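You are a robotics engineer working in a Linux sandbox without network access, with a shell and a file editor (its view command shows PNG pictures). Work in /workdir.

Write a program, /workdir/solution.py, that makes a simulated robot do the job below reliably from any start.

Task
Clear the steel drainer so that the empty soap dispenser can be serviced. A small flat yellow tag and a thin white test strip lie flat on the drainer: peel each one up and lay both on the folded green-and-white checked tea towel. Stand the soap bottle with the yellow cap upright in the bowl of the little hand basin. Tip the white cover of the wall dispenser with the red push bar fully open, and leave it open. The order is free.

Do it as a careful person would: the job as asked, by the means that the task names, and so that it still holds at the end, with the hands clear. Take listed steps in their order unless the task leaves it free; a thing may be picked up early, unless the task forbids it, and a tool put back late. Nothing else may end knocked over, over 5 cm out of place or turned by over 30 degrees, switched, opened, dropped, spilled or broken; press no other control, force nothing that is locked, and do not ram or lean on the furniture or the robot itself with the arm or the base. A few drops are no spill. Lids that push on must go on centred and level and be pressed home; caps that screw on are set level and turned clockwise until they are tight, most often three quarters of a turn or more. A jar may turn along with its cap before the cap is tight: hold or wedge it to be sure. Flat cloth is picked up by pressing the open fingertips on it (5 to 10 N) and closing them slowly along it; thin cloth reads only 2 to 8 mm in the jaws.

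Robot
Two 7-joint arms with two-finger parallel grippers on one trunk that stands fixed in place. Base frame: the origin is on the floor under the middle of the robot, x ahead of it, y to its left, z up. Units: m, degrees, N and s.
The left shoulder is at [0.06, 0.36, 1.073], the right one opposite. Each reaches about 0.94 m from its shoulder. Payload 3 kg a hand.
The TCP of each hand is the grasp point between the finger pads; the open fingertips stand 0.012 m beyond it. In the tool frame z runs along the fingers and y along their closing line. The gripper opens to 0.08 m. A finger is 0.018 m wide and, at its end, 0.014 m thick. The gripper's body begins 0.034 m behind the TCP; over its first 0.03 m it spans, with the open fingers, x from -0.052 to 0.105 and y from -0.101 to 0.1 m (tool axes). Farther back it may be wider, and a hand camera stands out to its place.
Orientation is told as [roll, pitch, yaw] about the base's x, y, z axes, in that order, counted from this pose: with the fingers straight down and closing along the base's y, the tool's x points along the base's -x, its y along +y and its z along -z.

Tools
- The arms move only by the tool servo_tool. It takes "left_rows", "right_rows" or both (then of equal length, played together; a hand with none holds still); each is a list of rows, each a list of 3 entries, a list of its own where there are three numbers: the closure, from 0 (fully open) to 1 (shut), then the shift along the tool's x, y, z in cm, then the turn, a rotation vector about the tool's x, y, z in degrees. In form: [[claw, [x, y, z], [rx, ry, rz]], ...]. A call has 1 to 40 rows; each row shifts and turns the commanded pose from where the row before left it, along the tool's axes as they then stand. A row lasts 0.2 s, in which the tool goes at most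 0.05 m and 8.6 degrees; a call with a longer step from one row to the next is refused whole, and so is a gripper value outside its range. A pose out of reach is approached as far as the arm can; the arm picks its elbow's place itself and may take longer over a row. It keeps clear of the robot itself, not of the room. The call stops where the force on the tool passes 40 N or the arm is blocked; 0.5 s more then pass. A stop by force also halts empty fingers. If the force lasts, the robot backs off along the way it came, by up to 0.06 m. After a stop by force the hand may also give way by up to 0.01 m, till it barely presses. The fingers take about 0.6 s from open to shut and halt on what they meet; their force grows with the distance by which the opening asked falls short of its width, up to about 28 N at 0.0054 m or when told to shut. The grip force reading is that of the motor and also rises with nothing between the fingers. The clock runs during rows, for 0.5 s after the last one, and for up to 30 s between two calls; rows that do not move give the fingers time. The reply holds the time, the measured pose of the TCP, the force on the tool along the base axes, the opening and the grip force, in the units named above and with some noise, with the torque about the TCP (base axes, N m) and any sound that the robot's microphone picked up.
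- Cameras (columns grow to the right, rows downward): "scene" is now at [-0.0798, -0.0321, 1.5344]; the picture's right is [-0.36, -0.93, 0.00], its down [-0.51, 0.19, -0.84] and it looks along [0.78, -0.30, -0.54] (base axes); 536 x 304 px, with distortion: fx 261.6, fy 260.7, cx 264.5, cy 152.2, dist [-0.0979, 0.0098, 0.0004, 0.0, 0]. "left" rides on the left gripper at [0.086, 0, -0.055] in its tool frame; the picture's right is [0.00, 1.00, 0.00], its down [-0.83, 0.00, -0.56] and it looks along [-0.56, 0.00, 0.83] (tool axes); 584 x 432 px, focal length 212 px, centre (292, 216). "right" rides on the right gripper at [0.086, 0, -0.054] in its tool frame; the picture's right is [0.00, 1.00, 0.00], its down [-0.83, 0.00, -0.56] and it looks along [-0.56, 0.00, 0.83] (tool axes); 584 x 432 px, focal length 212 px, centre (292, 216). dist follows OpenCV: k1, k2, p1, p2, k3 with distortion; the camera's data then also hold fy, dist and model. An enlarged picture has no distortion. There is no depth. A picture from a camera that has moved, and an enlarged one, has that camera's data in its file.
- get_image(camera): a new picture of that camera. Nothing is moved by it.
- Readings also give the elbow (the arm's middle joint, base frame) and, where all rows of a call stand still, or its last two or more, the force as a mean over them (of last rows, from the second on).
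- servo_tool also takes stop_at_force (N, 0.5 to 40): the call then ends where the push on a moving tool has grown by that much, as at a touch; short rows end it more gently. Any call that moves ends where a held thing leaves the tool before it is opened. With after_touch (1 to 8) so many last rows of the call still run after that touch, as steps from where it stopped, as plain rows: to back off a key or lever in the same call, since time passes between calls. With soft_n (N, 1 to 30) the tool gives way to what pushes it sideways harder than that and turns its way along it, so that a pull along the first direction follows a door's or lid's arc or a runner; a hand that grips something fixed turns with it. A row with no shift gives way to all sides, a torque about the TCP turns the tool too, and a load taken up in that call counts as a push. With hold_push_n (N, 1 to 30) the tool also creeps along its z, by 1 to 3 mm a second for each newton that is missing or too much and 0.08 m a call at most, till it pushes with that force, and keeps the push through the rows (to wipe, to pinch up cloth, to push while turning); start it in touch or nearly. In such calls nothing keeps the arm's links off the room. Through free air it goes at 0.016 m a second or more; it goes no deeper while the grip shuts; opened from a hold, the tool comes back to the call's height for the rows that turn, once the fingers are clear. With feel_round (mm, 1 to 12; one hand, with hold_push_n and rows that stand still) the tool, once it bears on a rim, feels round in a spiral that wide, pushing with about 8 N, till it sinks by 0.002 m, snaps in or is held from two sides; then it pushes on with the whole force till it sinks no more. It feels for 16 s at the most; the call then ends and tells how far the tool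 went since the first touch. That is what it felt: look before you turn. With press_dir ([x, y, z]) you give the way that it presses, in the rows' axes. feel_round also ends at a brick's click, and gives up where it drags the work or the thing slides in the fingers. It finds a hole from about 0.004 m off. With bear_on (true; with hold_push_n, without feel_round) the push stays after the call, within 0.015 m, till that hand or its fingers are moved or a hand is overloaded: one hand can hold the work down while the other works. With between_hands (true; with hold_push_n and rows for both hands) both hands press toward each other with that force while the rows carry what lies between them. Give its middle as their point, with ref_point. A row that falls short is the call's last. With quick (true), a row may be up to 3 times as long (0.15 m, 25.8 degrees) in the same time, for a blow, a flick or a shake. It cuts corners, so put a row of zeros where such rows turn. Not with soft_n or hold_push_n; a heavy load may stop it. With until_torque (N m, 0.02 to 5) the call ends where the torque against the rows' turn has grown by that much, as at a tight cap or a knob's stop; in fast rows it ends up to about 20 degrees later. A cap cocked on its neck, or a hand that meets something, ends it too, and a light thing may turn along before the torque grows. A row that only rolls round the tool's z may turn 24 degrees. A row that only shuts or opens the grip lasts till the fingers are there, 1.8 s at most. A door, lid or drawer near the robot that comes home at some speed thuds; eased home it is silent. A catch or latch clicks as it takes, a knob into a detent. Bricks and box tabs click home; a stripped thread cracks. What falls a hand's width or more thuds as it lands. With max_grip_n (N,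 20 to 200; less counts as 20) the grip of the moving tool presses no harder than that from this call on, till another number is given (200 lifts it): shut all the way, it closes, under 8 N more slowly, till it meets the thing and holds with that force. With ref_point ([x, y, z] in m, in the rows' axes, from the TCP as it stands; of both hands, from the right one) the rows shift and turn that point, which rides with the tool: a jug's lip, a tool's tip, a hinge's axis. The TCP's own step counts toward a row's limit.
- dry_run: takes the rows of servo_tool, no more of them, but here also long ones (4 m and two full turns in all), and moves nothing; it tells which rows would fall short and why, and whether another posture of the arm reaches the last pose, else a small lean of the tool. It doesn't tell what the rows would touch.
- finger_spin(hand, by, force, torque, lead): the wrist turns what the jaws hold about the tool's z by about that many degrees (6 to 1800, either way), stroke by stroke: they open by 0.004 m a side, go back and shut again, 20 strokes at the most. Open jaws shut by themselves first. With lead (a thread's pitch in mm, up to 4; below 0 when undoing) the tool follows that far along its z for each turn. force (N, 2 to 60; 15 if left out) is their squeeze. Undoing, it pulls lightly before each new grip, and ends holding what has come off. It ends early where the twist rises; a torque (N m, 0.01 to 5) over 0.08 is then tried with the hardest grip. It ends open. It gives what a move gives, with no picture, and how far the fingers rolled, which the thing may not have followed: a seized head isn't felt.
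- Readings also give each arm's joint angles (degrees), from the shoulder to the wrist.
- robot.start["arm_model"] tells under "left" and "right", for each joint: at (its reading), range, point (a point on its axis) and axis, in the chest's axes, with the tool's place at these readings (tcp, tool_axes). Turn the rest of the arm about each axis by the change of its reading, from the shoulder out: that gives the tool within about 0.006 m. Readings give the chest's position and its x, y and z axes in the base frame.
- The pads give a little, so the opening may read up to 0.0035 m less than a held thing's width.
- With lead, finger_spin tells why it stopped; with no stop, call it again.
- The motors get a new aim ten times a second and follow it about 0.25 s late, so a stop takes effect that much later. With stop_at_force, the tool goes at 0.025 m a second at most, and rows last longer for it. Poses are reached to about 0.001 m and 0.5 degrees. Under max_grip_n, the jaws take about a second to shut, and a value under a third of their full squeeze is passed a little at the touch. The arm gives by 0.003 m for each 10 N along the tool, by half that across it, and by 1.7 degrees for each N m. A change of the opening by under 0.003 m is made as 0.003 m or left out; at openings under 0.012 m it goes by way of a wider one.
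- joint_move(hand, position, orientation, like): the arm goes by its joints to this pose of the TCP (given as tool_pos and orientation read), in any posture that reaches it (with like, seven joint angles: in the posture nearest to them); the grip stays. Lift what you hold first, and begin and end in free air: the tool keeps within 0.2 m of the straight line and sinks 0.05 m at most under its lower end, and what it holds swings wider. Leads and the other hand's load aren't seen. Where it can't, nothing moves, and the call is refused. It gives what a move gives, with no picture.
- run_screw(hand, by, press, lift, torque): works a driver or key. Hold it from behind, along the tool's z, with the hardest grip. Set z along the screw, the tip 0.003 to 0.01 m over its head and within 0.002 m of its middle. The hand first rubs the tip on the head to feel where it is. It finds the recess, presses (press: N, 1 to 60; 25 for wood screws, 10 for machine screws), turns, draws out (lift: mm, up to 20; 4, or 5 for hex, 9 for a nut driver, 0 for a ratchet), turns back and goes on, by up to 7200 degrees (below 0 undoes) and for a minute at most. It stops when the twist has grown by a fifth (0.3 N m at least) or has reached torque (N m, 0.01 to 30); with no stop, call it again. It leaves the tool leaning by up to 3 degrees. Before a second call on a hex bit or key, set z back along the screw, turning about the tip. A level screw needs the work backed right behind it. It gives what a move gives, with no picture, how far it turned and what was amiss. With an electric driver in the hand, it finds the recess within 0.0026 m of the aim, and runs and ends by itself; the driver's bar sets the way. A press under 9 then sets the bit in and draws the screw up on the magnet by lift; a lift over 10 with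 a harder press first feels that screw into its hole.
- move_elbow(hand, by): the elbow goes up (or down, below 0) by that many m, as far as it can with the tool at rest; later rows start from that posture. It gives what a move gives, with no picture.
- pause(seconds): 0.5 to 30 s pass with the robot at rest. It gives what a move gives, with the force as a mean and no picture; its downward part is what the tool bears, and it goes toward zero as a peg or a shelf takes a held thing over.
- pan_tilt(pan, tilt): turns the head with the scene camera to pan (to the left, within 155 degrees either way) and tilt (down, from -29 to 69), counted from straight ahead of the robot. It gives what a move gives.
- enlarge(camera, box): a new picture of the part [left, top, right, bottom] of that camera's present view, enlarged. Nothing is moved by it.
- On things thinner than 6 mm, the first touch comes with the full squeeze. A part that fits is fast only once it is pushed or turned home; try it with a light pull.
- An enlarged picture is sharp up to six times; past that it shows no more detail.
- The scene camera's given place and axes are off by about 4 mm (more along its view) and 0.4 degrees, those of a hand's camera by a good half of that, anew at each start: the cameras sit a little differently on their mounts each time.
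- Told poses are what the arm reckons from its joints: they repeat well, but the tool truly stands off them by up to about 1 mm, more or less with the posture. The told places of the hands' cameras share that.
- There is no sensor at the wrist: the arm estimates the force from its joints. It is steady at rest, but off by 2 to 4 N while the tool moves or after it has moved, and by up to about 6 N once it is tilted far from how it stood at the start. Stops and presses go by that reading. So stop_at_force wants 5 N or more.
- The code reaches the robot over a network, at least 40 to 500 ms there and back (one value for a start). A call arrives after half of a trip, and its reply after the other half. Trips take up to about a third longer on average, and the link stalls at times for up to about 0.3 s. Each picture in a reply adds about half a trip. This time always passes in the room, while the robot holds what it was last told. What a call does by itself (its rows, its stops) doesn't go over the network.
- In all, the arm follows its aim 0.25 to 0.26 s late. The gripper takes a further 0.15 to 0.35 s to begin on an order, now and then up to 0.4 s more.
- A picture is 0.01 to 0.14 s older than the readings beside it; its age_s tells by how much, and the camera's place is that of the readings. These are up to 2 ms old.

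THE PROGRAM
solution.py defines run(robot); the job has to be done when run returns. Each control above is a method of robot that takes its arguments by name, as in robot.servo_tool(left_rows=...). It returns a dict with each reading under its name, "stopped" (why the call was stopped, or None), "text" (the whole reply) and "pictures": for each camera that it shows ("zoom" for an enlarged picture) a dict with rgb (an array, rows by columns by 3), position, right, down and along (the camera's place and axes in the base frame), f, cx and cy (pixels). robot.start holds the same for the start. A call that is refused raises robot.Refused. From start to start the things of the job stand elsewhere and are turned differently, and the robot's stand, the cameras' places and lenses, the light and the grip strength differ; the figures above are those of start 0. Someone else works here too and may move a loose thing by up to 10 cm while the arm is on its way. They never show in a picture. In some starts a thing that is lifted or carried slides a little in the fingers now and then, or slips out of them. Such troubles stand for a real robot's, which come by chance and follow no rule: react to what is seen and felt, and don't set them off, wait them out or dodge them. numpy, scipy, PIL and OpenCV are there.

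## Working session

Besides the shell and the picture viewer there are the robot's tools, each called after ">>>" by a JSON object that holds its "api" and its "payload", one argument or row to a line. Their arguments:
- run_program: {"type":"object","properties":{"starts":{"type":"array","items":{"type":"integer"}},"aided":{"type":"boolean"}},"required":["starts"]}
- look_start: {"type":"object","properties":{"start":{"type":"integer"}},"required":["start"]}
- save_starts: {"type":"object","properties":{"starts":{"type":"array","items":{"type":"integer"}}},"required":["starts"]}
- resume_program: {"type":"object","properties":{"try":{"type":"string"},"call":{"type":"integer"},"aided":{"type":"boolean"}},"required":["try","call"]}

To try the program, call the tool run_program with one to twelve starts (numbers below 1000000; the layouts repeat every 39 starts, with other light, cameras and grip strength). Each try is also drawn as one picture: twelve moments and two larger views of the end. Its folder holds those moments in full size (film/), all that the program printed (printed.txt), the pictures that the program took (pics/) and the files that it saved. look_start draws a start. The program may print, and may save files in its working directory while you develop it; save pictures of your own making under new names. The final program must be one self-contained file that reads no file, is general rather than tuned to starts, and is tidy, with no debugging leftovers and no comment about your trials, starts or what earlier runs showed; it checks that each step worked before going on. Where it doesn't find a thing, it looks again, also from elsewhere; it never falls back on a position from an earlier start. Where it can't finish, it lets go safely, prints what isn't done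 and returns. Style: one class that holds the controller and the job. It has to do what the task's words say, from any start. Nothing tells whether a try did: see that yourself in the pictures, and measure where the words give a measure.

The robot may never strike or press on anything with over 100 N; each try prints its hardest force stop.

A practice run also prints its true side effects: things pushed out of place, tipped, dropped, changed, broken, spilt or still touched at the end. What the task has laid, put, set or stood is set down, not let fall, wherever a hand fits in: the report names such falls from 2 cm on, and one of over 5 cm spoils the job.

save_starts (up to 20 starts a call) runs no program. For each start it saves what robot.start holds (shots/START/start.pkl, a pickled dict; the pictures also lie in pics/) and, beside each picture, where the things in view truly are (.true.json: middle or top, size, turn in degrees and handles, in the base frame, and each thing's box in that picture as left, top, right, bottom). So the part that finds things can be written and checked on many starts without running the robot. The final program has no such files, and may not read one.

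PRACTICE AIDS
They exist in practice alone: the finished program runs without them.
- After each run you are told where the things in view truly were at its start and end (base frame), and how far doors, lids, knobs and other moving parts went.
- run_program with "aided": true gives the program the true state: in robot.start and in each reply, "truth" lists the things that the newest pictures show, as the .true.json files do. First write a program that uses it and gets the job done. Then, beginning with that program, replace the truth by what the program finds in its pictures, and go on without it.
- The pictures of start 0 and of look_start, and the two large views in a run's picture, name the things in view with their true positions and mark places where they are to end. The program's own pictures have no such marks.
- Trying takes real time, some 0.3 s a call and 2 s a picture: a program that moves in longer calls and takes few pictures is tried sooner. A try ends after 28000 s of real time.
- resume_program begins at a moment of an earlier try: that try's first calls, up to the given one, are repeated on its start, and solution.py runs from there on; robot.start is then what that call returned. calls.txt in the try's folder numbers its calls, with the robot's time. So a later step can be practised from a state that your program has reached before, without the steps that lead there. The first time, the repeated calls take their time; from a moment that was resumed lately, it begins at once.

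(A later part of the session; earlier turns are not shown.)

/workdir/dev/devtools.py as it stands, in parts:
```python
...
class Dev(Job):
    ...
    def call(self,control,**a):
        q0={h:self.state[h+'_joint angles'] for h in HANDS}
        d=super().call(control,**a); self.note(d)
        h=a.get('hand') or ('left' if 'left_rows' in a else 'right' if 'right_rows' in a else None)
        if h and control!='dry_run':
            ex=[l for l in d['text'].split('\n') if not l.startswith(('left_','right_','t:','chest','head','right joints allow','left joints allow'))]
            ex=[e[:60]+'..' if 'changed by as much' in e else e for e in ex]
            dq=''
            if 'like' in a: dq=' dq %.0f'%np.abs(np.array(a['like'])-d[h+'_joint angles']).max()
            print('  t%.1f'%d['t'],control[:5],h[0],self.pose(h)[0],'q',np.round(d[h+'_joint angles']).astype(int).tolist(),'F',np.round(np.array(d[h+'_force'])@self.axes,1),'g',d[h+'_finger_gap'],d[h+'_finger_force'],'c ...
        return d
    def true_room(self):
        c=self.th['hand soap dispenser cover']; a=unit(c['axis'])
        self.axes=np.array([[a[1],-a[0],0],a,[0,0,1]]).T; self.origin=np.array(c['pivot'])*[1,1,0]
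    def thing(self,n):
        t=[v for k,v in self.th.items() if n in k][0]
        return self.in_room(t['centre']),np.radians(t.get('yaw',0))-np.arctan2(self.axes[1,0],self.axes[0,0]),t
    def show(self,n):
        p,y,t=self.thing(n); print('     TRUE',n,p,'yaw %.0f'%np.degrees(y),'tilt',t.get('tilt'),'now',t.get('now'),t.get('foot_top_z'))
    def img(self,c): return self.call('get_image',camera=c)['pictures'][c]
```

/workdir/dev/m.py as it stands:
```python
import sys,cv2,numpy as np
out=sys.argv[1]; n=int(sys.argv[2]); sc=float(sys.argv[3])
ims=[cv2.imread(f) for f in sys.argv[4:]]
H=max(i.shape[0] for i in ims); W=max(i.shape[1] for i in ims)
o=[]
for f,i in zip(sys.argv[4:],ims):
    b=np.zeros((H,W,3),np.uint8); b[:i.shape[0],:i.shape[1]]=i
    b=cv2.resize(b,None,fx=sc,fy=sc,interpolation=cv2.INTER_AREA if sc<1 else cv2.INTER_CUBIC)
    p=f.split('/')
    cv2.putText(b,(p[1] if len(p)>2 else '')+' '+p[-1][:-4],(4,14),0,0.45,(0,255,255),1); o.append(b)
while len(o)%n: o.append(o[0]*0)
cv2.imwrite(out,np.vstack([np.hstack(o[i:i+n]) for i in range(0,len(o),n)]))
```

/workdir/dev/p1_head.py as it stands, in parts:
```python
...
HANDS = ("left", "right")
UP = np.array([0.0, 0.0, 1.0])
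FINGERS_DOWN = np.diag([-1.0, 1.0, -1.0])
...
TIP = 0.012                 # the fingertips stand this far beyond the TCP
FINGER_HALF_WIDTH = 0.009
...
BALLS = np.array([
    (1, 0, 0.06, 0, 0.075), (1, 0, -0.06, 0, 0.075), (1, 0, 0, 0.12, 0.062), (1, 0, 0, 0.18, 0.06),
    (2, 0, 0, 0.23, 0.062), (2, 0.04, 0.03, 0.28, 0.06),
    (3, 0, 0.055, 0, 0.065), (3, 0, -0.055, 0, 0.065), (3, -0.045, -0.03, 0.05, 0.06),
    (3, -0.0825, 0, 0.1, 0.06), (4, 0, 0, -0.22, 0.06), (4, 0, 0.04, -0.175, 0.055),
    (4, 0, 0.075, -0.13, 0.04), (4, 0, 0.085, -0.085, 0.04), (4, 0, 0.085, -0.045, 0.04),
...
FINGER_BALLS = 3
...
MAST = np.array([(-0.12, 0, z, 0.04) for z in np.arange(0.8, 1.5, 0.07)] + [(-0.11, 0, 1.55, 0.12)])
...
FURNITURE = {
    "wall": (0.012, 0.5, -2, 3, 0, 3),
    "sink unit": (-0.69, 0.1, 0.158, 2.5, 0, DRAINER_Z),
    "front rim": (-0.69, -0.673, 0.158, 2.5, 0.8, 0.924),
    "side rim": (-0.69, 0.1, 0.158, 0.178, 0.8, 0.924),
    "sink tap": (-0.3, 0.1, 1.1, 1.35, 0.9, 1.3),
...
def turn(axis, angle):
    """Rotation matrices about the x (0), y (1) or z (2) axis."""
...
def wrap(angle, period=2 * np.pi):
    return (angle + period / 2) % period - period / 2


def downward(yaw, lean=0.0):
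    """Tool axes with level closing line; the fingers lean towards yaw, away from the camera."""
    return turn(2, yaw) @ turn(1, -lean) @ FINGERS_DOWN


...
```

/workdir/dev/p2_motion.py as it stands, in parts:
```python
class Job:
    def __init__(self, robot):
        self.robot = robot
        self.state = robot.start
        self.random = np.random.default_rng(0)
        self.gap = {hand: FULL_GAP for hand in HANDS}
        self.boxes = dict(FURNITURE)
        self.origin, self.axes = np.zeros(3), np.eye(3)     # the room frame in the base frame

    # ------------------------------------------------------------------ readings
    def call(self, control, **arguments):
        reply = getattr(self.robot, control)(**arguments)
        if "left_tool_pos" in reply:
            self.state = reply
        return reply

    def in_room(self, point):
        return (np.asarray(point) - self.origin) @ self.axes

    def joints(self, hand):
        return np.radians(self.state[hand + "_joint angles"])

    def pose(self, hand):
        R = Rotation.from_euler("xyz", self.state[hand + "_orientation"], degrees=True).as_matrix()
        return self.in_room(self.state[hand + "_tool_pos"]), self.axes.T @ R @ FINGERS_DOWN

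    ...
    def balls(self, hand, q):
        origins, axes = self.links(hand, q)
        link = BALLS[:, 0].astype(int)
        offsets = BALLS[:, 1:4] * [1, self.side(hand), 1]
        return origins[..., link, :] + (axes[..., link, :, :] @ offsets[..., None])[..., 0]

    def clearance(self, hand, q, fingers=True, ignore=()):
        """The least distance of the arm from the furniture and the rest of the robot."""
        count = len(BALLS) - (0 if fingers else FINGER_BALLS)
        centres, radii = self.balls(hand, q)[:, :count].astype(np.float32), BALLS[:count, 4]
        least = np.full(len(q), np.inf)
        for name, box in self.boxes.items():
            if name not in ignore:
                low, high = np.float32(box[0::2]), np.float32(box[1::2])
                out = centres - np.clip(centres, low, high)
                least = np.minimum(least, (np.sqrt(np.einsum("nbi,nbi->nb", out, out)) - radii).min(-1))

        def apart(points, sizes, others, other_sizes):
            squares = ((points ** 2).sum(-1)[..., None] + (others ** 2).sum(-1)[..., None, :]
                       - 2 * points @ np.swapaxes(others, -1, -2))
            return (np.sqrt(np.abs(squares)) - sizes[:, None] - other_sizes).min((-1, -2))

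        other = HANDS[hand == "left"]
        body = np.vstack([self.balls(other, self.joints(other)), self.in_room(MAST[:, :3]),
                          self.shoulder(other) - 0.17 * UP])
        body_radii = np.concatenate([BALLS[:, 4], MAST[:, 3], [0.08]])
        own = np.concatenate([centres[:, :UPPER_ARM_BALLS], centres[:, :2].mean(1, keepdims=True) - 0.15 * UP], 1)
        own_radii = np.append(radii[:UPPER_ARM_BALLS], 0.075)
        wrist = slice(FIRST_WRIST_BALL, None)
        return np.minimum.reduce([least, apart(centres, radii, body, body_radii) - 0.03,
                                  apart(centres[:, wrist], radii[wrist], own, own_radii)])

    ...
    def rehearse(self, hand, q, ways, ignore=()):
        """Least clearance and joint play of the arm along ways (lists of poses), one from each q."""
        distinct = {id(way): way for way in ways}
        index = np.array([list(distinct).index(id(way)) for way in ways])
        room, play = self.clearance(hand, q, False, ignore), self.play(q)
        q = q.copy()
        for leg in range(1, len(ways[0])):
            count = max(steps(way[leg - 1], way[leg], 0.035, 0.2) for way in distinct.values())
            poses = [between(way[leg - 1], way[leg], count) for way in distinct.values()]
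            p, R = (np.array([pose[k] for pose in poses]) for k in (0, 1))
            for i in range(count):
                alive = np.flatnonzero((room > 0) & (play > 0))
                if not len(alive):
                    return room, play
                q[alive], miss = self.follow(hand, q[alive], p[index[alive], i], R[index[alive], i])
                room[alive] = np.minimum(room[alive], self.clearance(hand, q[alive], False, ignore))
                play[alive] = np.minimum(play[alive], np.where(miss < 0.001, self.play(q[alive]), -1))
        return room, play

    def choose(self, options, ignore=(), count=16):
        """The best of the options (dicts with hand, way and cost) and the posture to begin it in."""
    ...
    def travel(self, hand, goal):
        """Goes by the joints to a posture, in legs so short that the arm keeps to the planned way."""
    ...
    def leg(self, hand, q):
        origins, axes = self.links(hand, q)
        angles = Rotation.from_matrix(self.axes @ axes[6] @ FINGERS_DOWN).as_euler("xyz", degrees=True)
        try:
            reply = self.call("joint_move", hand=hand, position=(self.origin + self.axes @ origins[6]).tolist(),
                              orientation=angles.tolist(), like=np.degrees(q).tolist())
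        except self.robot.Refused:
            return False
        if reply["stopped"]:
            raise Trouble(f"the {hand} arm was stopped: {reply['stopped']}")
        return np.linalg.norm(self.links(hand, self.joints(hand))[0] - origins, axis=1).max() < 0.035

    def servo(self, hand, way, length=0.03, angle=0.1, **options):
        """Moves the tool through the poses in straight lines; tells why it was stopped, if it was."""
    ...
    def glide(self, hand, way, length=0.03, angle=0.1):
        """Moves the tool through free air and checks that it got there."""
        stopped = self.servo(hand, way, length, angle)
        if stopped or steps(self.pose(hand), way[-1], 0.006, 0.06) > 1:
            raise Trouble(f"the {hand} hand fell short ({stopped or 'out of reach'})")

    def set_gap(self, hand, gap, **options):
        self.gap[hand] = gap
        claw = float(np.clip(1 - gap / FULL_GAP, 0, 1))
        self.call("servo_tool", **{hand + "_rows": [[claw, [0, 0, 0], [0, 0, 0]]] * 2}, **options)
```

```bash
cd /workdir; python - <<'EOF'
import re
s=open('dev/p2_motion.py').read()
s=s.replace('''    def clearance(self, hand, q, fingers=True, ignore=()):
        """The least distance of the arm from the furniture and the rest of the robot."""
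        count = len(BALLS) - (0 if fingers else FINGER_BALLS)
''','''    def clearance(self, hand, q, at_work=False, ignore=()):
        """The least distance of the arm from the furniture and the rest of the robot.

        At work the fingers are meant to touch things, and the other arm stands at rest.
        """
        count = len(BALLS) - (FINGER_BALLS if at_work else 0)
''')
s=s.replace('''        body = np.vstack([self.balls(other, self.joints(other)), self.in_room(MAST[:, :3]),''','''        other_q = self.rest[other] if at_work else self.joints(other)
        body = np.vstack([self.balls(other, other_q), self.in_room(MAST[:, :3]),''')
s=s.replace("self.clearance(hand, q, False, ignore)","self.clearance(hand, q, True, ignore)").replace("self.clearance(hand, q[alive], False, ignore)","self.clearance(hand, q[alive], True, ignore)")
s=s.replace('''        self.boxes = dict(FURNITURE)
''','''        self.boxes = dict(FURNITURE)
        self.rest = {hand: self.joints(hand) for hand in HANDS}
''')
s=s.replace('''        angles = Rotation.from_matrix(self.axes @ axes[6] @ FINGERS_DOWN).as_euler("xyz", degrees=True)
''','''        R = self.axes @ axes[6] @ FINGERS_DOWN
        angles = np.degrees([np.arctan2(R[2, 1], R[2, 2]), -np.arcsin(np.clip(R[2, 0], -1, 1)),
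                             np.arctan2(R[1, 0], R[0, 0])])
''')
open('dev/p2_motion.py','w').write(s)
s=open('dev/devtools.py').read()
s=s.replace("self.clearance(h,self.joints(h)[None],False)","self.clearance(h,self.joints(h)[None],True)")
open('dev/devtools.py','w').write(s)
EOF
cat dev/p1_head.py dev/p2_motion.py dev/devtools.py > solution.py; cat >> solution.py <<'EOF'

def run(robot):
    j=Dev(robot); j.true_room()
    for pan in (-140,-70,70,140):
        j.call('pan_tilt',pan=pan,tilt=30); j.img('scene')
    j.call('pan_tilt',pan=0,tilt=33)
    j.rest['left']=np.radians([-20,-30,0,110,0,90,-20]); j.travel('left',j.rest['left'])
    p,yaw,t=j.thing('hand soap refill')
    G=0.134
    g=np.array([p[0],p[1],0.912+G]); goal=np.array([-0.169,-0.11,0.78+G])
    opts=[]
    for h in ['right']:
        for a in np.radians(np.arange(0,360,15)):
            for lean in (0,15,-15,30,-30):
                for k in (0,1):
                    d=wrap(-yaw+k*np.pi)   # long side along X
                    R=downward(a,np.radians(lean)); R2=turn(2,d)@R
                    hi=g[2]+0.03
                    way=[(g+0.09*UP,R),(g,R),(g+0.03*UP,R),(np.array([-0.25,0.12,hi]),R2),(np.array([-0.24,-0.05,hi]),R2),(np.array([*goal[:2],hi]),R2),(goal,R2)]
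                    opts.append(dict(hand=h,way=way,cost=abs(lean)/40+abs(d)/6,tag=(np.degrees(a),lean,np.degrees(d))))
    t0=time.time()
    b=j.choose(opts); print(b['hand'],b['tag'],b['room'],np.degrees(b['play']),np.degrees(b['q']),time.time()-t0)
    h=b['hand']; way=b['way']
    j.travel(h,b['q']); j.set_gap(h,0.06); j.img(h)
    j.glide(h,way[1:2],0.02); j.img(h)
    j.set_gap(h,0); j.img(h); j.show('hand soap refill')
    j.glide(h,way[2:3],0.01); j.call('pause',seconds=0.5); j.img(h); j.show('hand soap refill')
    j.glide(h,way[3:6],0.02,0.06); j.img(h); j.img('scene'); j.show('hand soap refill')
    R2=way[-1][1]
    for dx,dy in [(0,0),(0.01,0),(0.02,0),(-0.01,0),(-0.02,0),(0,0.03),(0,0)]:
        q=goal+[dx,dy,0]
        j.glide(h,[(q+0.06*UP,R2)],0.02)
        j.servo(h,[(q-0.01*UP,R2)],0.004,stop_at_force=5)
        j.img(h); print(dx,dy); j.show('hand soap refill')
        if (dx,dy)!=(0,0) or True:
            j.glide(h,[(j.pose(h)[0]+0.05*UP,R2)],0.02)
    j.servo(h,[(goal-0.01*UP,R2)],0.004,stop_at_force=5)
    j.set_gap(h,0.06); j.img(h); j.show('hand soap refill')
    j.glide(h,[(goal+0.1*UP,R2)],0.02); j.img(h); j.show('hand soap refill'); j.img('scene')
EOF
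```

```text
(no output)
```

>>> {"api": "run_program", "payload": {
  "starts": [7],
  "aided": true
}}

```text
start 7: the program ran to its end; ended at 104 s after 60 calls; force stops 0; side effects: none; picture: runs/018_start7/film.png
truly, at the start (base frame, m): plastic code tag middle [0.604, 0.078, 0.913], turned 51.0 degrees; folded tea towel middle [0.748, 0.235, 0.92], turned -62.0 degrees; sanitiser test stick middle [0.366, 0.135, 0.914], turned 179.0 degrees; hand soap refill middle [0.516, 0.27, 0.984], turned 149.0 degrees; hand basin top [0.768, -0.287, 0.78], turned -90.0 degrees; hand soap dispenser cover middle [0.879, -0.208, 1.306], turned to 0.0 degrees (shut 0.0, open 85.0)
truly, at the end (base frame, m): plastic code tag middle [0.604, 0.078, 0.913], turned 51.0 degrees; folded tea towel middle [0.748, 0.235, 0.92], turned -62.0 degrees; sanitiser test stick middle [0.366, 0.135, 0.914], turned 179.0 degrees; hand soap refill middle [0.768, -0.318, 0.852], turned -179.0 degrees; hand basin top [0.768, -0.287, 0.78], turned -90.0 degrees; hand soap dispenser cover middle [0.879, -0.208, 1.306], turned to 0.0 degrees (shut 0.0, open 85.0); large hand sanitiser refill middle [0.9, -0.352, 0.989], turned -94.0 degrees; hand sanitiser push bar middle [0.841, -0.386, 1.18], slid to -0.0 (shut 0.0, open 0.012); hand soap push bar middle [0.841, -0.208, 1.18], slid to -0.0 (shut 0.0, open 0.012); hand sanitiser dispenser cover middle [0.879, -0.386, 1.306], turned to 0.0 degrees (shut 0.0, open 85.0)
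truly, parts that move: hand soap dispenser cover turns from 0 (shut) to 85 (open) degrees: 0 at the start, 0 to 0 on the way, 0 at the end; right door of the right wall cupboard slides from 0 (shut) to 380 (open) mm: 0 at the start, 0 to 0 on the way, 0 at the end; hand sanitiser push bar slides from 0 (shut) to 12 (open) mm: -0 at the start, -0 to -0 on the way, -0 at the end; hand sanitiser dispenser cover turns from 0 (shut) to 85 (open) degrees: 0 at the start, 0 to 0 on the way, 0 at the end; hand soap push bar slides from 0 (shut) to 12 (open) mm: -0 at the start, -0 to -0 on the way, -0 at the end
.9193] q [21, 32, -20, 101, 29, 38, -48] F [ 0.1 -0.8 -4.4] g 0.0268 35.2 clr 0.015 stopped in row 16 (right hand): the force on the tool change..
-0.01 0
     TRUE hand soap refill [-0.177 -0.111  0.852] yaw -179 tilt 0 now None [0.78, 0.925]
  t72.7 servo r [-0.1779 -0.1108  0.9697] q [22, 28, -22, 100, 26, 43, -45] F [-0.7 -0.6 -3.2] g 0.0268 35.3 clr 0.053
  t73.8 servo r [-0.1891 -0.1106  0.9733] q [23, 26, -23, 103, 25, 42, -45] F [-0.7 -0.6 -6.5] g 0.0268 35.0 clr 0.055
  t77.9 servo r [-0.189  -0.1103  0.9194] q [21, 30, -20, 105, 28, 36, -48] F [-0.3 -0.4 -4.4] g 0.0268 35.1 clr 0.015 stopped in row 16 (right hand): the force on the tool change..
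-0.02 0
     TRUE hand soap refill [-0.188 -0.11   0.852] yaw -179 tilt 0 now None [0.78, 0.925]
  t79.8 servo r [-0.1896 -0.1108  0.9695] q [22, 26, -21, 104, 25, 41, -45] F [-0.4  0.2 -5. ] g 0.0268 35.5 clr 0.056
  t81.1 servo r [-0.1681 -0.08    0.974 ] q [23, 29, -20, 98, 24, 43, -41] F [-1.3 -0.6 -4.5] g 0.0268 35.1 clr 0.044
  t85.2 servo r [-0.1685 -0.0797  0.9194] q [21, 34, -18, 99, 26, 38, -43] F [-1.4 -0.7 -3.1] g 0.0268 35.2 clr 0.016 stopped in row 17 (right hand): the force on the tool change..
0 0.03
     TRUE hand soap refill [-0.169 -0.08   0.853] yaw -179 tilt 0 now None [0.78, 0.925]
  t87.1 servo r [-0.1685 -0.08    0.9697] q [21, 30, -19, 98, 24, 43, -42] F [-0.7  0.  -5.4] g 0.0268 35.0 clr 0.043
  t88.4 servo r [-0.1689 -0.1098  0.9737] q [19, 29, -19, 98, 24, 43, -44] F [-0.5 -0.8 -4.6] g 0.0268 35.5 clr 0.044
  t92.6 servo r [-0.1687 -0.1099  0.9193] q [18, 33, -17, 99, 26, 38, -46] F [-0.9 -1.8 -2.8] g 0.0268 34.7 clr 0.015 stopped in row 17 (right hand): the force on the tool change..
0 0
     TRUE hand soap refill [-0.169 -0.11   0.852] yaw -179 tilt 0 now None [0.78, 0.925]
  t94.5 servo r [-0.1696 -0.1096  0.9688] q [18, 29, -18, 99, 23, 42, -44] F [-1.3 -0.5 -5.1] g 0.0268 34.5 clr 0.044
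  t98.4 servo r [-0.1693 -0.11    0.9195] q [17, 33, -16, 100, 26, 37, -46] F [-0.7 -1.3 -2.1] g 0.0268 34.9 clr 0.015 stopped in row 15 (right hand): the force on the tool change..
  t100.0 servo r [-0.1693 -0.11    0.9195] q [17, 33, -16, 100, 26, 37, -46] F [-0.4 -1.   0.9] g 0.0598 0.0 clr 0.014
     TRUE hand soap refill [-0.169 -0.11   0.852] yaw -179 tilt 0 now None [0.78, 0.924]
  t102.4 servo r [-0.1698 -0.1095  1.0131] q [18, 26, -18, 97, 20, 47, -41] F [ 0.2 -0.5  0.3] g 0.0598 0.1 clr 0.033
     TRUE hand soap refill [-0.169 -0.11   0.852] yaw -179 tilt 0 now None [0.78, 0.924]
```

```bash
cd /workdir; cut -c1-200 runs/018_start7/printed.txt | head -52; ls runs/018_start7/pics | grep png | tr '\n' ' '
```

```text
  t16.9 joint l [-0.5011  0.4925  1.4502] q [10, -19, 1, 82, 0, 113, 11] F [ 0.4  1.4 -0.7] g 0.0799 0.0 clr 0.079 dq 0
  t18.8 joint l [-0.5014  0.7052  1.3472] q [-21, -30, 0, 110, 0, 90, -20] F [0.  2.5 0.3] g 0.0799 0.0 clr 0.103 dq 1
right (np.float64(0.0), 15, np.float64(31.000000000000007)) 0.009765256404876708 14.71415432972642 [ 70.0499  44.6414 -25.7975  48.7142   6.0379  80.2866  52.    ] 0.801727294921875
  t21.2 joint r [-0.5162  0.205   1.4312] q [45, 8, -2, 52, 3, 120, 48] F [-0.3 -1.2  1. ] g 0.0799 0.0 clr 0.090 dq 1
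  t22.9 joint r [-0.4783  0.3736  1.2931] q [59, 27, -10, 48, 3, 104, 58] F [-0.4 -0.5  0.9] g 0.0799 0.0 clr 0.063 dq 2
  t24.7 joint r [-0.4207  0.4782  1.1355] q [69, 45, -24, 48, 5, 81, 52] F [ 1.3 -0.5  1.2] g 0.0799 0.0 clr 0.040 dq 2
  t26.1 servo r [-0.4207  0.4782  1.1357] q [69, 45, -24, 48, 5, 81, 52] F [ 1.3 -0.8  0.7] g 0.0599 0.0 clr 0.040
  t28.4 servo r [-0.421   0.4773  1.0464] q [72, 42, -23, 66, 4, 66, 54] F [ 0.2 -1.3  0.8] g 0.0599 0.1 clr 0.085
  t30.8 servo r [-0.4212  0.4781  1.0513] q [72, 42, -23, 65, 4, 66, 54] F [-0.9 -1.8  8.3] g 0.0268 35.1 clr 0.081
     TRUE hand soap refill [-0.421  0.478  0.984] yaw 150 tilt 0 now None [0.912, 1.057]
  t32.7 servo r [-0.4211  0.4781  1.0711] q [71, 42, -23, 62, 3, 69, 54] F [ 0.3 -0.5 -4.9] g 0.0268 34.8 clr 0.068
     TRUE hand soap refill [-0.42   0.478  1.004] yaw 150 tilt 0 now None [0.931, 1.076]
  t42.2 servo r [-0.1657 -0.1088  1.0755] q [27, 25, -30, 91, 24, 56, -42] F [-0.8 -0.7 -3.7] g 0.0268 34.8 clr 0.009
     TRUE hand soap refill [-0.166 -0.109  1.009] yaw -179 tilt 0 now None [0.936, 1.081]
  t45.2 servo r [-0.1696 -0.1107  0.9744] q [25, 30, -26, 98, 28, 45, -46] F [-0.6 -0.3 -4.8] g 0.0268 35.0 clr 0.044
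  t49.3 servo r [-0.1685 -0.1102  0.9195] q [24, 35, -24, 99, 32, 39, -50] F [-0.6 -0.1 -3.3] g 0.0268 35.0 clr 0.015 stopped in row 16 (right hand): the force on the tool change..
0 0
     TRUE hand soap refill [-0.168 -0.111  0.853] yaw -179 tilt 0 now None [0.78, 0.925]
  t51.2 servo r [-0.1691 -0.1105  0.9694] q [25, 30, -26, 98, 29, 44, -47] F [-0.5 -1.  -5.7] g 0.0268 34.6 clr 0.044
  t52.4 servo r [-0.1589 -0.1095  0.974 ] q [24, 32, -26, 95, 29, 45, -46] F [-2.1  0.9 -4. ] g 0.0268 35.0 clr 0.035
  t56.5 servo r [-0.1585 -0.1103  0.9195] q [22, 36, -23, 96, 31, 40, -48] F [-0.9 -0.1 -3.8] g 0.0268 34.8 clr 0.015 stopped in row 16 (right hand): the force on the tool change..
0.01 0
     TRUE hand soap refill [-0.158 -0.111  0.852] yaw -179 tilt 0 now None [0.78, 0.925]
  t58.5 servo r [-0.1588 -0.1095  0.9695] q [23, 32, -24, 95, 28, 45, -46] F [-0.6  0.3 -5.4] g 0.0268 35.1 clr 0.034
  t59.5 servo r [-0.1499 -0.1104  0.9737] q [22, 33, -24, 93, 28, 46, -45] F [-0.3 -0.6 -4.9] g 0.0268 34.8 clr 0.025
  t63.6 servo r [-0.1476 -0.1097  0.9192] q [20, 38, -21, 93, 31, 41, -48] F [-0.5 -0.2 -3.4] g 0.0268 35.1 clr 0.014 stopped in row 16 (right hand): the force on the tool change..
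0.02 0
     TRUE hand soap refill [-0.147 -0.109  0.852] yaw -179 tilt 0 now None [0.78, 0.925]
  t65.5 servo r [-0.1477 -0.1095  0.969 ] q [21, 34, -23, 92, 27, 46, -45] F [-0.6 -0.7 -5.3] g 0.0268 35.3 clr 0.023
  t66.8 servo r [-0.1795 -0.109   0.9747] q [23, 28, -24, 101, 26, 43, -45] F [ 0.3  0.1 -4.8] g 0.0268 35.0 clr 0.054
  t70.8 servo r [-0.1777 -0.1111  0.9193] q [21, 32, -20, 101, 29, 38, -48] F [ 0.1 -0.8 -4.4] g 0.0268 35.2 clr 0.015 stopped in row 16 (right hand): the force on the tool change..
-0.01 0
     TRUE hand soap refill [-0.177 -0.111  0.852] yaw -179 tilt 0 now None [0.78, 0.925]
  t72.7 servo r [-0.1779 -0.1108  0.9697] q [22, 28, -22, 100, 26, 43, -45] F [-0.7 -0.6 -3.2] g 0.0268 35.3 clr 0.053
  t73.8 servo r [-0.1891 -0.1106  0.9733] q [23, 26, -23, 103, 25, 42, -45] F [-0.7 -0.6 -6.5] g 0.0268 35.0 clr 0.055
  t77.9 servo r [-0.189  -0.1103  0.9194] q [21, 30, -20, 105, 28, 36, -48] F [-0.3 -0.4 -4.4] g 0.0268 35.1 clr 0.015 stopped in row 16 (right hand): the force on the tool change..
-0.02 0
     TRUE hand soap refill [-0.188 -0.11   0.852] yaw -179 tilt 0 now None [0.78, 0.925]
  t79.8 servo r [-0.1896 -0.1108  0.9695] q [22, 26, -21, 104, 25, 41, -45] F [-0.4  0.2 -5. ] g 0.0268 35.5 clr 0.056
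  t81.1 servo r [-0.1681 -0.08    0.974 ] q [23, 29, -20, 98, 24, 43, -41] F [-1.3 -0.6 -4.5] g 0.0268 35.1 clr 0.044
  t85.2 servo r [-0.1685 -0.0797  0.9194] q [21, 34, -18, 99, 26, 38, -43] F [-1.4 -0.7 -3.1] g 0.0268 35.2 clr 0.016 stopped in row 17 (right hand): the force on the tool change..
0 0.03
     TRUE hand soap refill [-0.169 -0.08   0.853] yaw -179 tilt 0 now None [0.78, 0.925]
  t87.1 servo r [-0.1685 -0.08    0.9697] q [21, 30, -19, 98, 24, 43, -42] F [-0.7  0.  -5.4] g 0.0268 35.0 clr 0.043
  t88.4 servo r [-0.1689 -0.1098  0.9737] q [19, 29, -19, 98, 24, 43, -44] F [-0.5 -0.8 -4.6] g 0.0268 35.5 clr 0.044
  t92.6 servo r [-0.1687 -0.1099  0.9193] q [18, 33, -17, 99, 26, 38, -46] F [-0.9 -1.8 -2.8] g 0.0268 34.7 clr 0.015 stopped in row 17 (right hand): the force on the tool change..
0 0
     TRUE hand soap refill [-0.169 -0.11   0.852] yaw -179 tilt 0 now None [0.78, 0.925]
  t94.5 servo r [-0.1696 -0.1096  0.9688] q [18, 29, -18, 99, 23, 42, -44] F [-1.3 -0.5 -5.1] g 0.0268 34.5 clr 0.044
  t98.4 servo r [-0.1693 -0.11    0.9195] q [17, 33, -16, 100, 26, 37, -46] F [-0.7 -1.3 -2.1] g 0.0268 34.9 clr 0.015 stopped in row 15 (right hand): the force on the tool change..
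  t100.0 servo r [-0.1693 -0.11    0.9195] q [17, 33, -16, 100, 26, 37, -46] F [-0.4 -1.   0.9] g 0.0598 0.0 clr 0.014
     TRUE hand soap refill [-0.169 -0.11   0.852] yaw -179 tilt 0 now None [0.78, 0.924]
000_left.png 000_right.png 000_scene.png 002_scene.png 004_scene.png 006_scene.png 008_scene.png 018_right.png 021_right.png 023_right.png 027_right.png 030_right.png 031_scene.png 035_right.png 040_right.png 045_right.png 050_right.png 055_right.png 060_right.png 065_right.png 070_right.png 072_right.png 073_scene.png 
```

```bash
cd /workdir/dev; P=../runs/018_start7/pics; python m.py ../view/c1.png 3 0.85 $P/018_right.png $P/021_right.png $P/023_right.png $P/030_right.png $P/070_right.png $P/072_right.png;  python m.py ../view/c2.png 3 0.9 $P/00{2,4,6,8}_scene.png $P/031_scene.png $P/073_scene.png
```

```text
(no output)
```

View /workdir/view/c1.png

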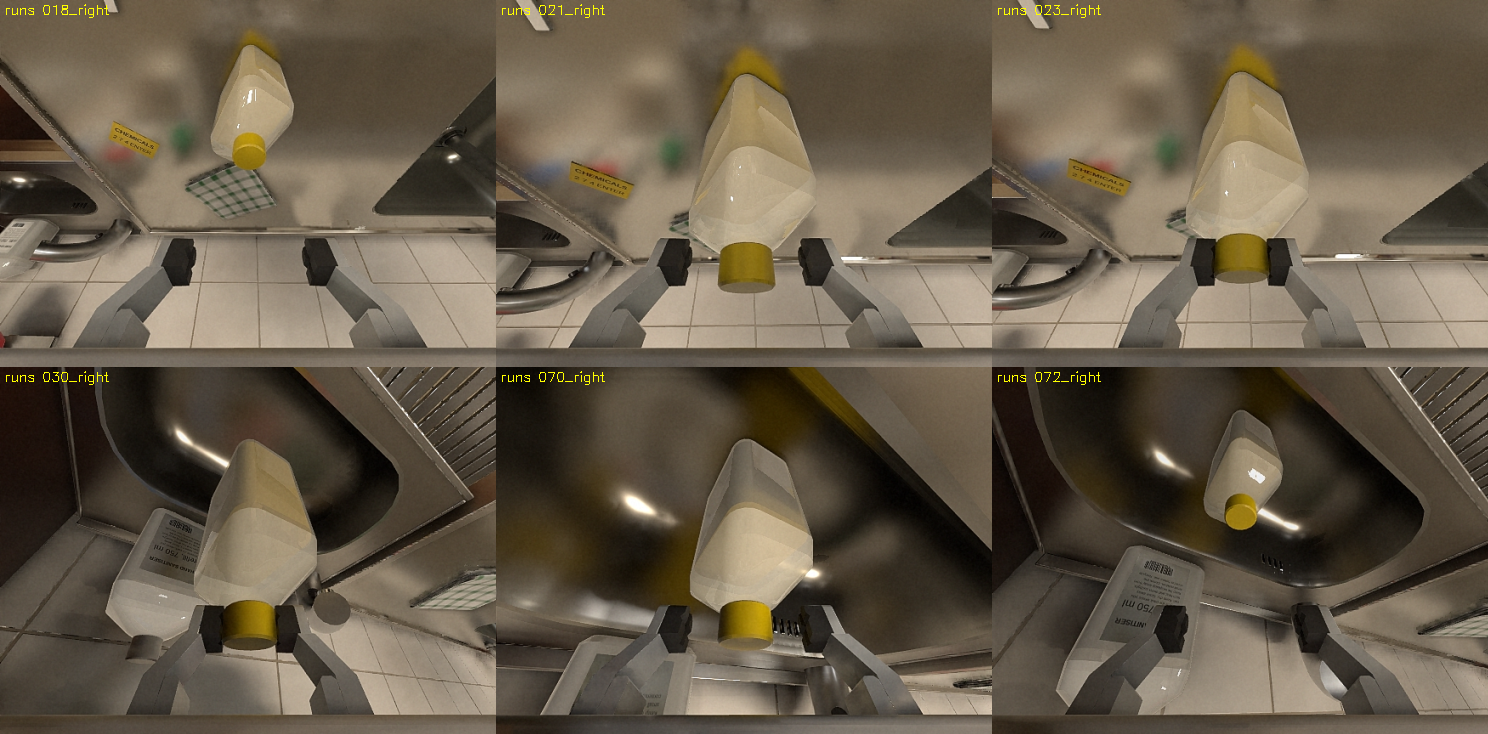

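View /workdir/view/c2.png

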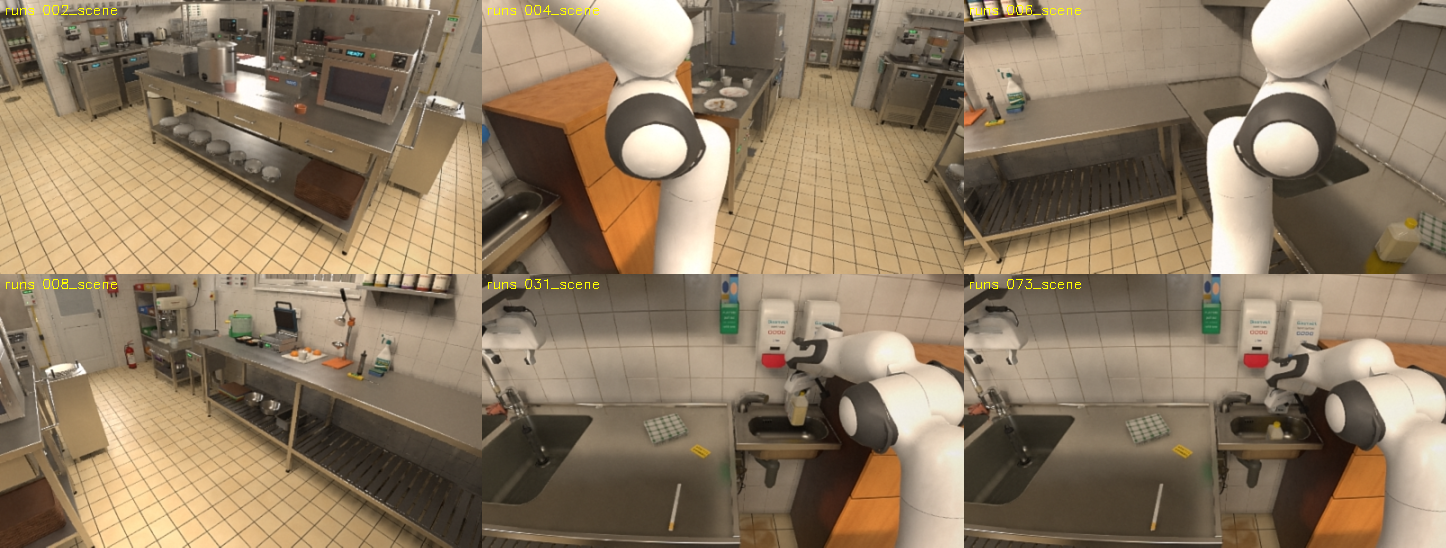

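```bash
cd /workdir; cat dev/p1_head.py dev/p2_motion.py dev/devtools.py > solution.py; cat >> solution.py <<'EOF'

def low(lean): return TIP*np.cos(lean)+FINGER_HALF_WIDTH*abs(np.sin(lean))
def run(robot):
    j=Dev(robot); j.true_room()
    j.rest['left']=np.radians([-20,-30,0,110,0,90,-20]); j.travel('left',j.rest['left'])
    h='right'
    for name,w in (('test stick',0.01),('code tag',0.04)):
        for lean in np.radians([0,-20,-35,15]):
            p,yaw,t=j.thing(name)
            g=np.array([p[0],p[1],0.912+low(lean)])
            opts=[]
            for k in (0,1):
                R=downward(yaw+k*np.pi,lean)
                opts.append(dict(hand=h,way=[(g+0.1*UP,R),(g,R)],cost=0))
            b=j.choose(opts,ignore=['sink unit'])
            if b is None: print('no plan',name,np.degrees(lean)); continue
            print('=====',name,np.degrees(lean),'expected touch',g[2])
            R=b['way'][0][1]
            j.travel(h,b['q']); j.set_gap(h,w+0.02); j.img(h)
            j.glide(h,[(g+0.012*UP,R)],0.02)
            j.servo(h,[(g-0.006*UP,R)],0.002,stop_at_force=5)
            j.set_gap(h,0); j.img(h); j.show(name)
            j.glide(h,[(g+0.03*UP,R)],0.01); j.img(h); j.show(name)
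            j.glide(h,[(g+0.03*UP+[0.03,0,0],R),(g+0.03*UP,R)],0.02); j.img(h); j.show(name)
            j.servo(h,[(g-0.006*UP,R)],0.002,stop_at_force=5)
            j.set_gap(h,w+0.012)
            j.glide(h,[(g+0.1*UP,R)],0.02); j.img(h); j.show(name)
EOF
```

```text
(no output)
```

>>> {"api": "run_program", "payload": {
  "starts": [7],
  "aided": true
}}

```text
start 7: the program ran to its end; ended at 218 s after 139 calls; force stops 0; side effects: none; picture: runs/019_start7/film.png
truly, at the start (base frame, m): plastic code tag middle [0.604, 0.078, 0.913], turned 51.0 degrees; folded tea towel middle [0.748, 0.235, 0.92], turned -62.0 degrees; sanitiser test stick middle [0.366, 0.135, 0.914], turned 179.0 degrees; hand soap refill middle [0.516, 0.27, 0.984], turned 149.0 degrees; hand basin top [0.768, -0.287, 0.78], turned -90.0 degrees; hand soap dispenser cover middle [0.879, -0.208, 1.306], turned to 0.0 degrees (shut 0.0, open 85.0)
truly, at the end (base frame, m): plastic code tag middle [0.605, 0.081, 0.913], turned 51.0 degrees; folded tea towel middle [0.748, 0.235, 0.92], turned -62.0 degrees; sanitiser test stick middle [0.367, 0.135, 0.914], turned 179.0 degrees; hand soap refill middle [0.516, 0.27, 0.984], turned 149.0 degrees; hand basin top [0.768, -0.287, 0.78], turned -90.0 degrees; hand soap dispenser cover middle [0.879, -0.208, 1.306], turned to 0.0 degrees (shut 0.0, open 85.0); hand soap push bar middle [0.841, -0.208, 1.18], slid to -0.0 (shut 0.0, open 0.012)
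truly, parts that move: hand soap dispenser cover turns from 0 (shut) to 85 (open) degrees: 0 at the start, 0 to 0 on the way, 0 at the end; hand soap push bar slides from 0 (shut) to 12 (open) mm: -0 at the start, -0 to -0 on the way, -0 at the end
 50 tilt 0 now None [0.941, 0.944]
  t187.3 servo r [-0.3319  0.2888  0.9272] q [-12, 44, 50, 109, -70, 16, -147] F [-0.8  0.7  0.4] g 0.0387 34.7 clr 0.037 stopped in row 18 (right hand): the force on the tool change..
  t189.0 servo r [-0.3319  0.2888  0.9272] q [-12, 44, 50, 109, -70, 16, -147] F [-0.8  0.8  0.3] g 0.0517 0.1 clr 0.037
  t190.8 servo r [-0.3313  0.2875  1.027 ] q [-22, 39, 65, 111, -56, 25, -158] F [-1.4 -0.2 -0.2] g 0.0517 0.0 clr 0.098
     TRUE code tag [-0.331  0.289  0.913] yaw 51 tilt 0 now None [0.912, 0.914]
===== code tag 14.999999999999998 expected touch 0.9259204813213915
  t192.9 joint r [-0.2865  0.2885  1.0187] q [-10, 44, 60, 92, -50, 50, -164] F [-0.5 -0.4  0.5] g 0.0517 0.0 clr 0.103 dq 1
  t194.5 joint r [-0.2885  0.2867  1.0146] q [2, 48, 55, 75, -43, 74, -171] F [-0.7 -0.1  0.8] g 0.0517 0.1 clr 0.129 dq 1
  t196.1 joint r [-0.3309  0.2891  1.0252] q [15, 52, 47, 57, -34, 98, -178] F [-0.6 -0.8 -0.3] g 0.0517 0.1 clr 0.124 dq 1
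  t197.5 servo r [-0.3311  0.2886  1.0254] q [15, 52, 46, 57, -34, 99, -178] F [-0.5 -0.1  0.6] g 0.0598 0.0 clr 0.123
  t199.8 servo r [-0.3304  0.2892  0.9382] q [13, 55, 45, 65, -36, 89, -176] F [-0.7  0.   0.2] g 0.0598 0.1 clr 0.035
  t202.7 servo r [-0.3308  0.2886  0.9265] q [13, 55, 44, 67, -36, 87, -176] F [-1.6 -0.1  0.8] g 0.0598 0.2 clr 0.025 stopped in row 10 (right hand): the force on the tool change..
  t204.3 servo r [-0.3307  0.2885  0.9265] q [13, 55, 44, 67, -36, 87, -176] F [-1.5 -0.2  0.1] g 0.0387 35.0 clr 0.025
     TRUE code tag [-0.331  0.288  0.913] yaw 51 tilt 0 now None [0.912, 0.914]
  t206.4 servo r [-0.331   0.2885  0.9553] q [13, 54, 45, 65, -35, 90, -176] F [-0.1 -1.2  1. ] g 0.0387 35.9 clr 0.053
     TRUE code tag [-0.331  0.289  0.942] yaw 51 tilt 0 now None [0.941, 0.944]
  t208.6 servo r [-0.3315  0.2897  0.9569] q [14, 53, 45, 65, -35, 89, -176] F [1.5 0.3 0.4] g 0.0387 34.8 clr 0.055
     TRUE code tag [-0.331  0.289  0.943] yaw 51 tilt 0 now None [0.942, 0.944]
  t213.4 servo r [-0.3307  0.2896  0.9265] q [14, 55, 44, 66, -36, 87, -176] F [ 0.  -0.2  1.3] g 0.0387 34.6 clr 0.024 stopped in row 17 (right hand): the force on the tool change..
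  t215.0 servo r [-0.3318  0.2894  0.9262] q [13, 55, 44, 67, -36, 87, -176] F [ 0.4 -0.7  0.8] g 0.0517 0.0 clr 0.024
  t216.9 servo r [-0.33    0.2887  1.0262] q [16, 51, 45, 57, -33, 98, -178] F [-1.2 -0.1  0.1] g 0.0517 0.1 clr 0.124
     TRUE code tag [-0.332  0.289  0.913] yaw 51 tilt 0 now None [0.912, 0.914]
```

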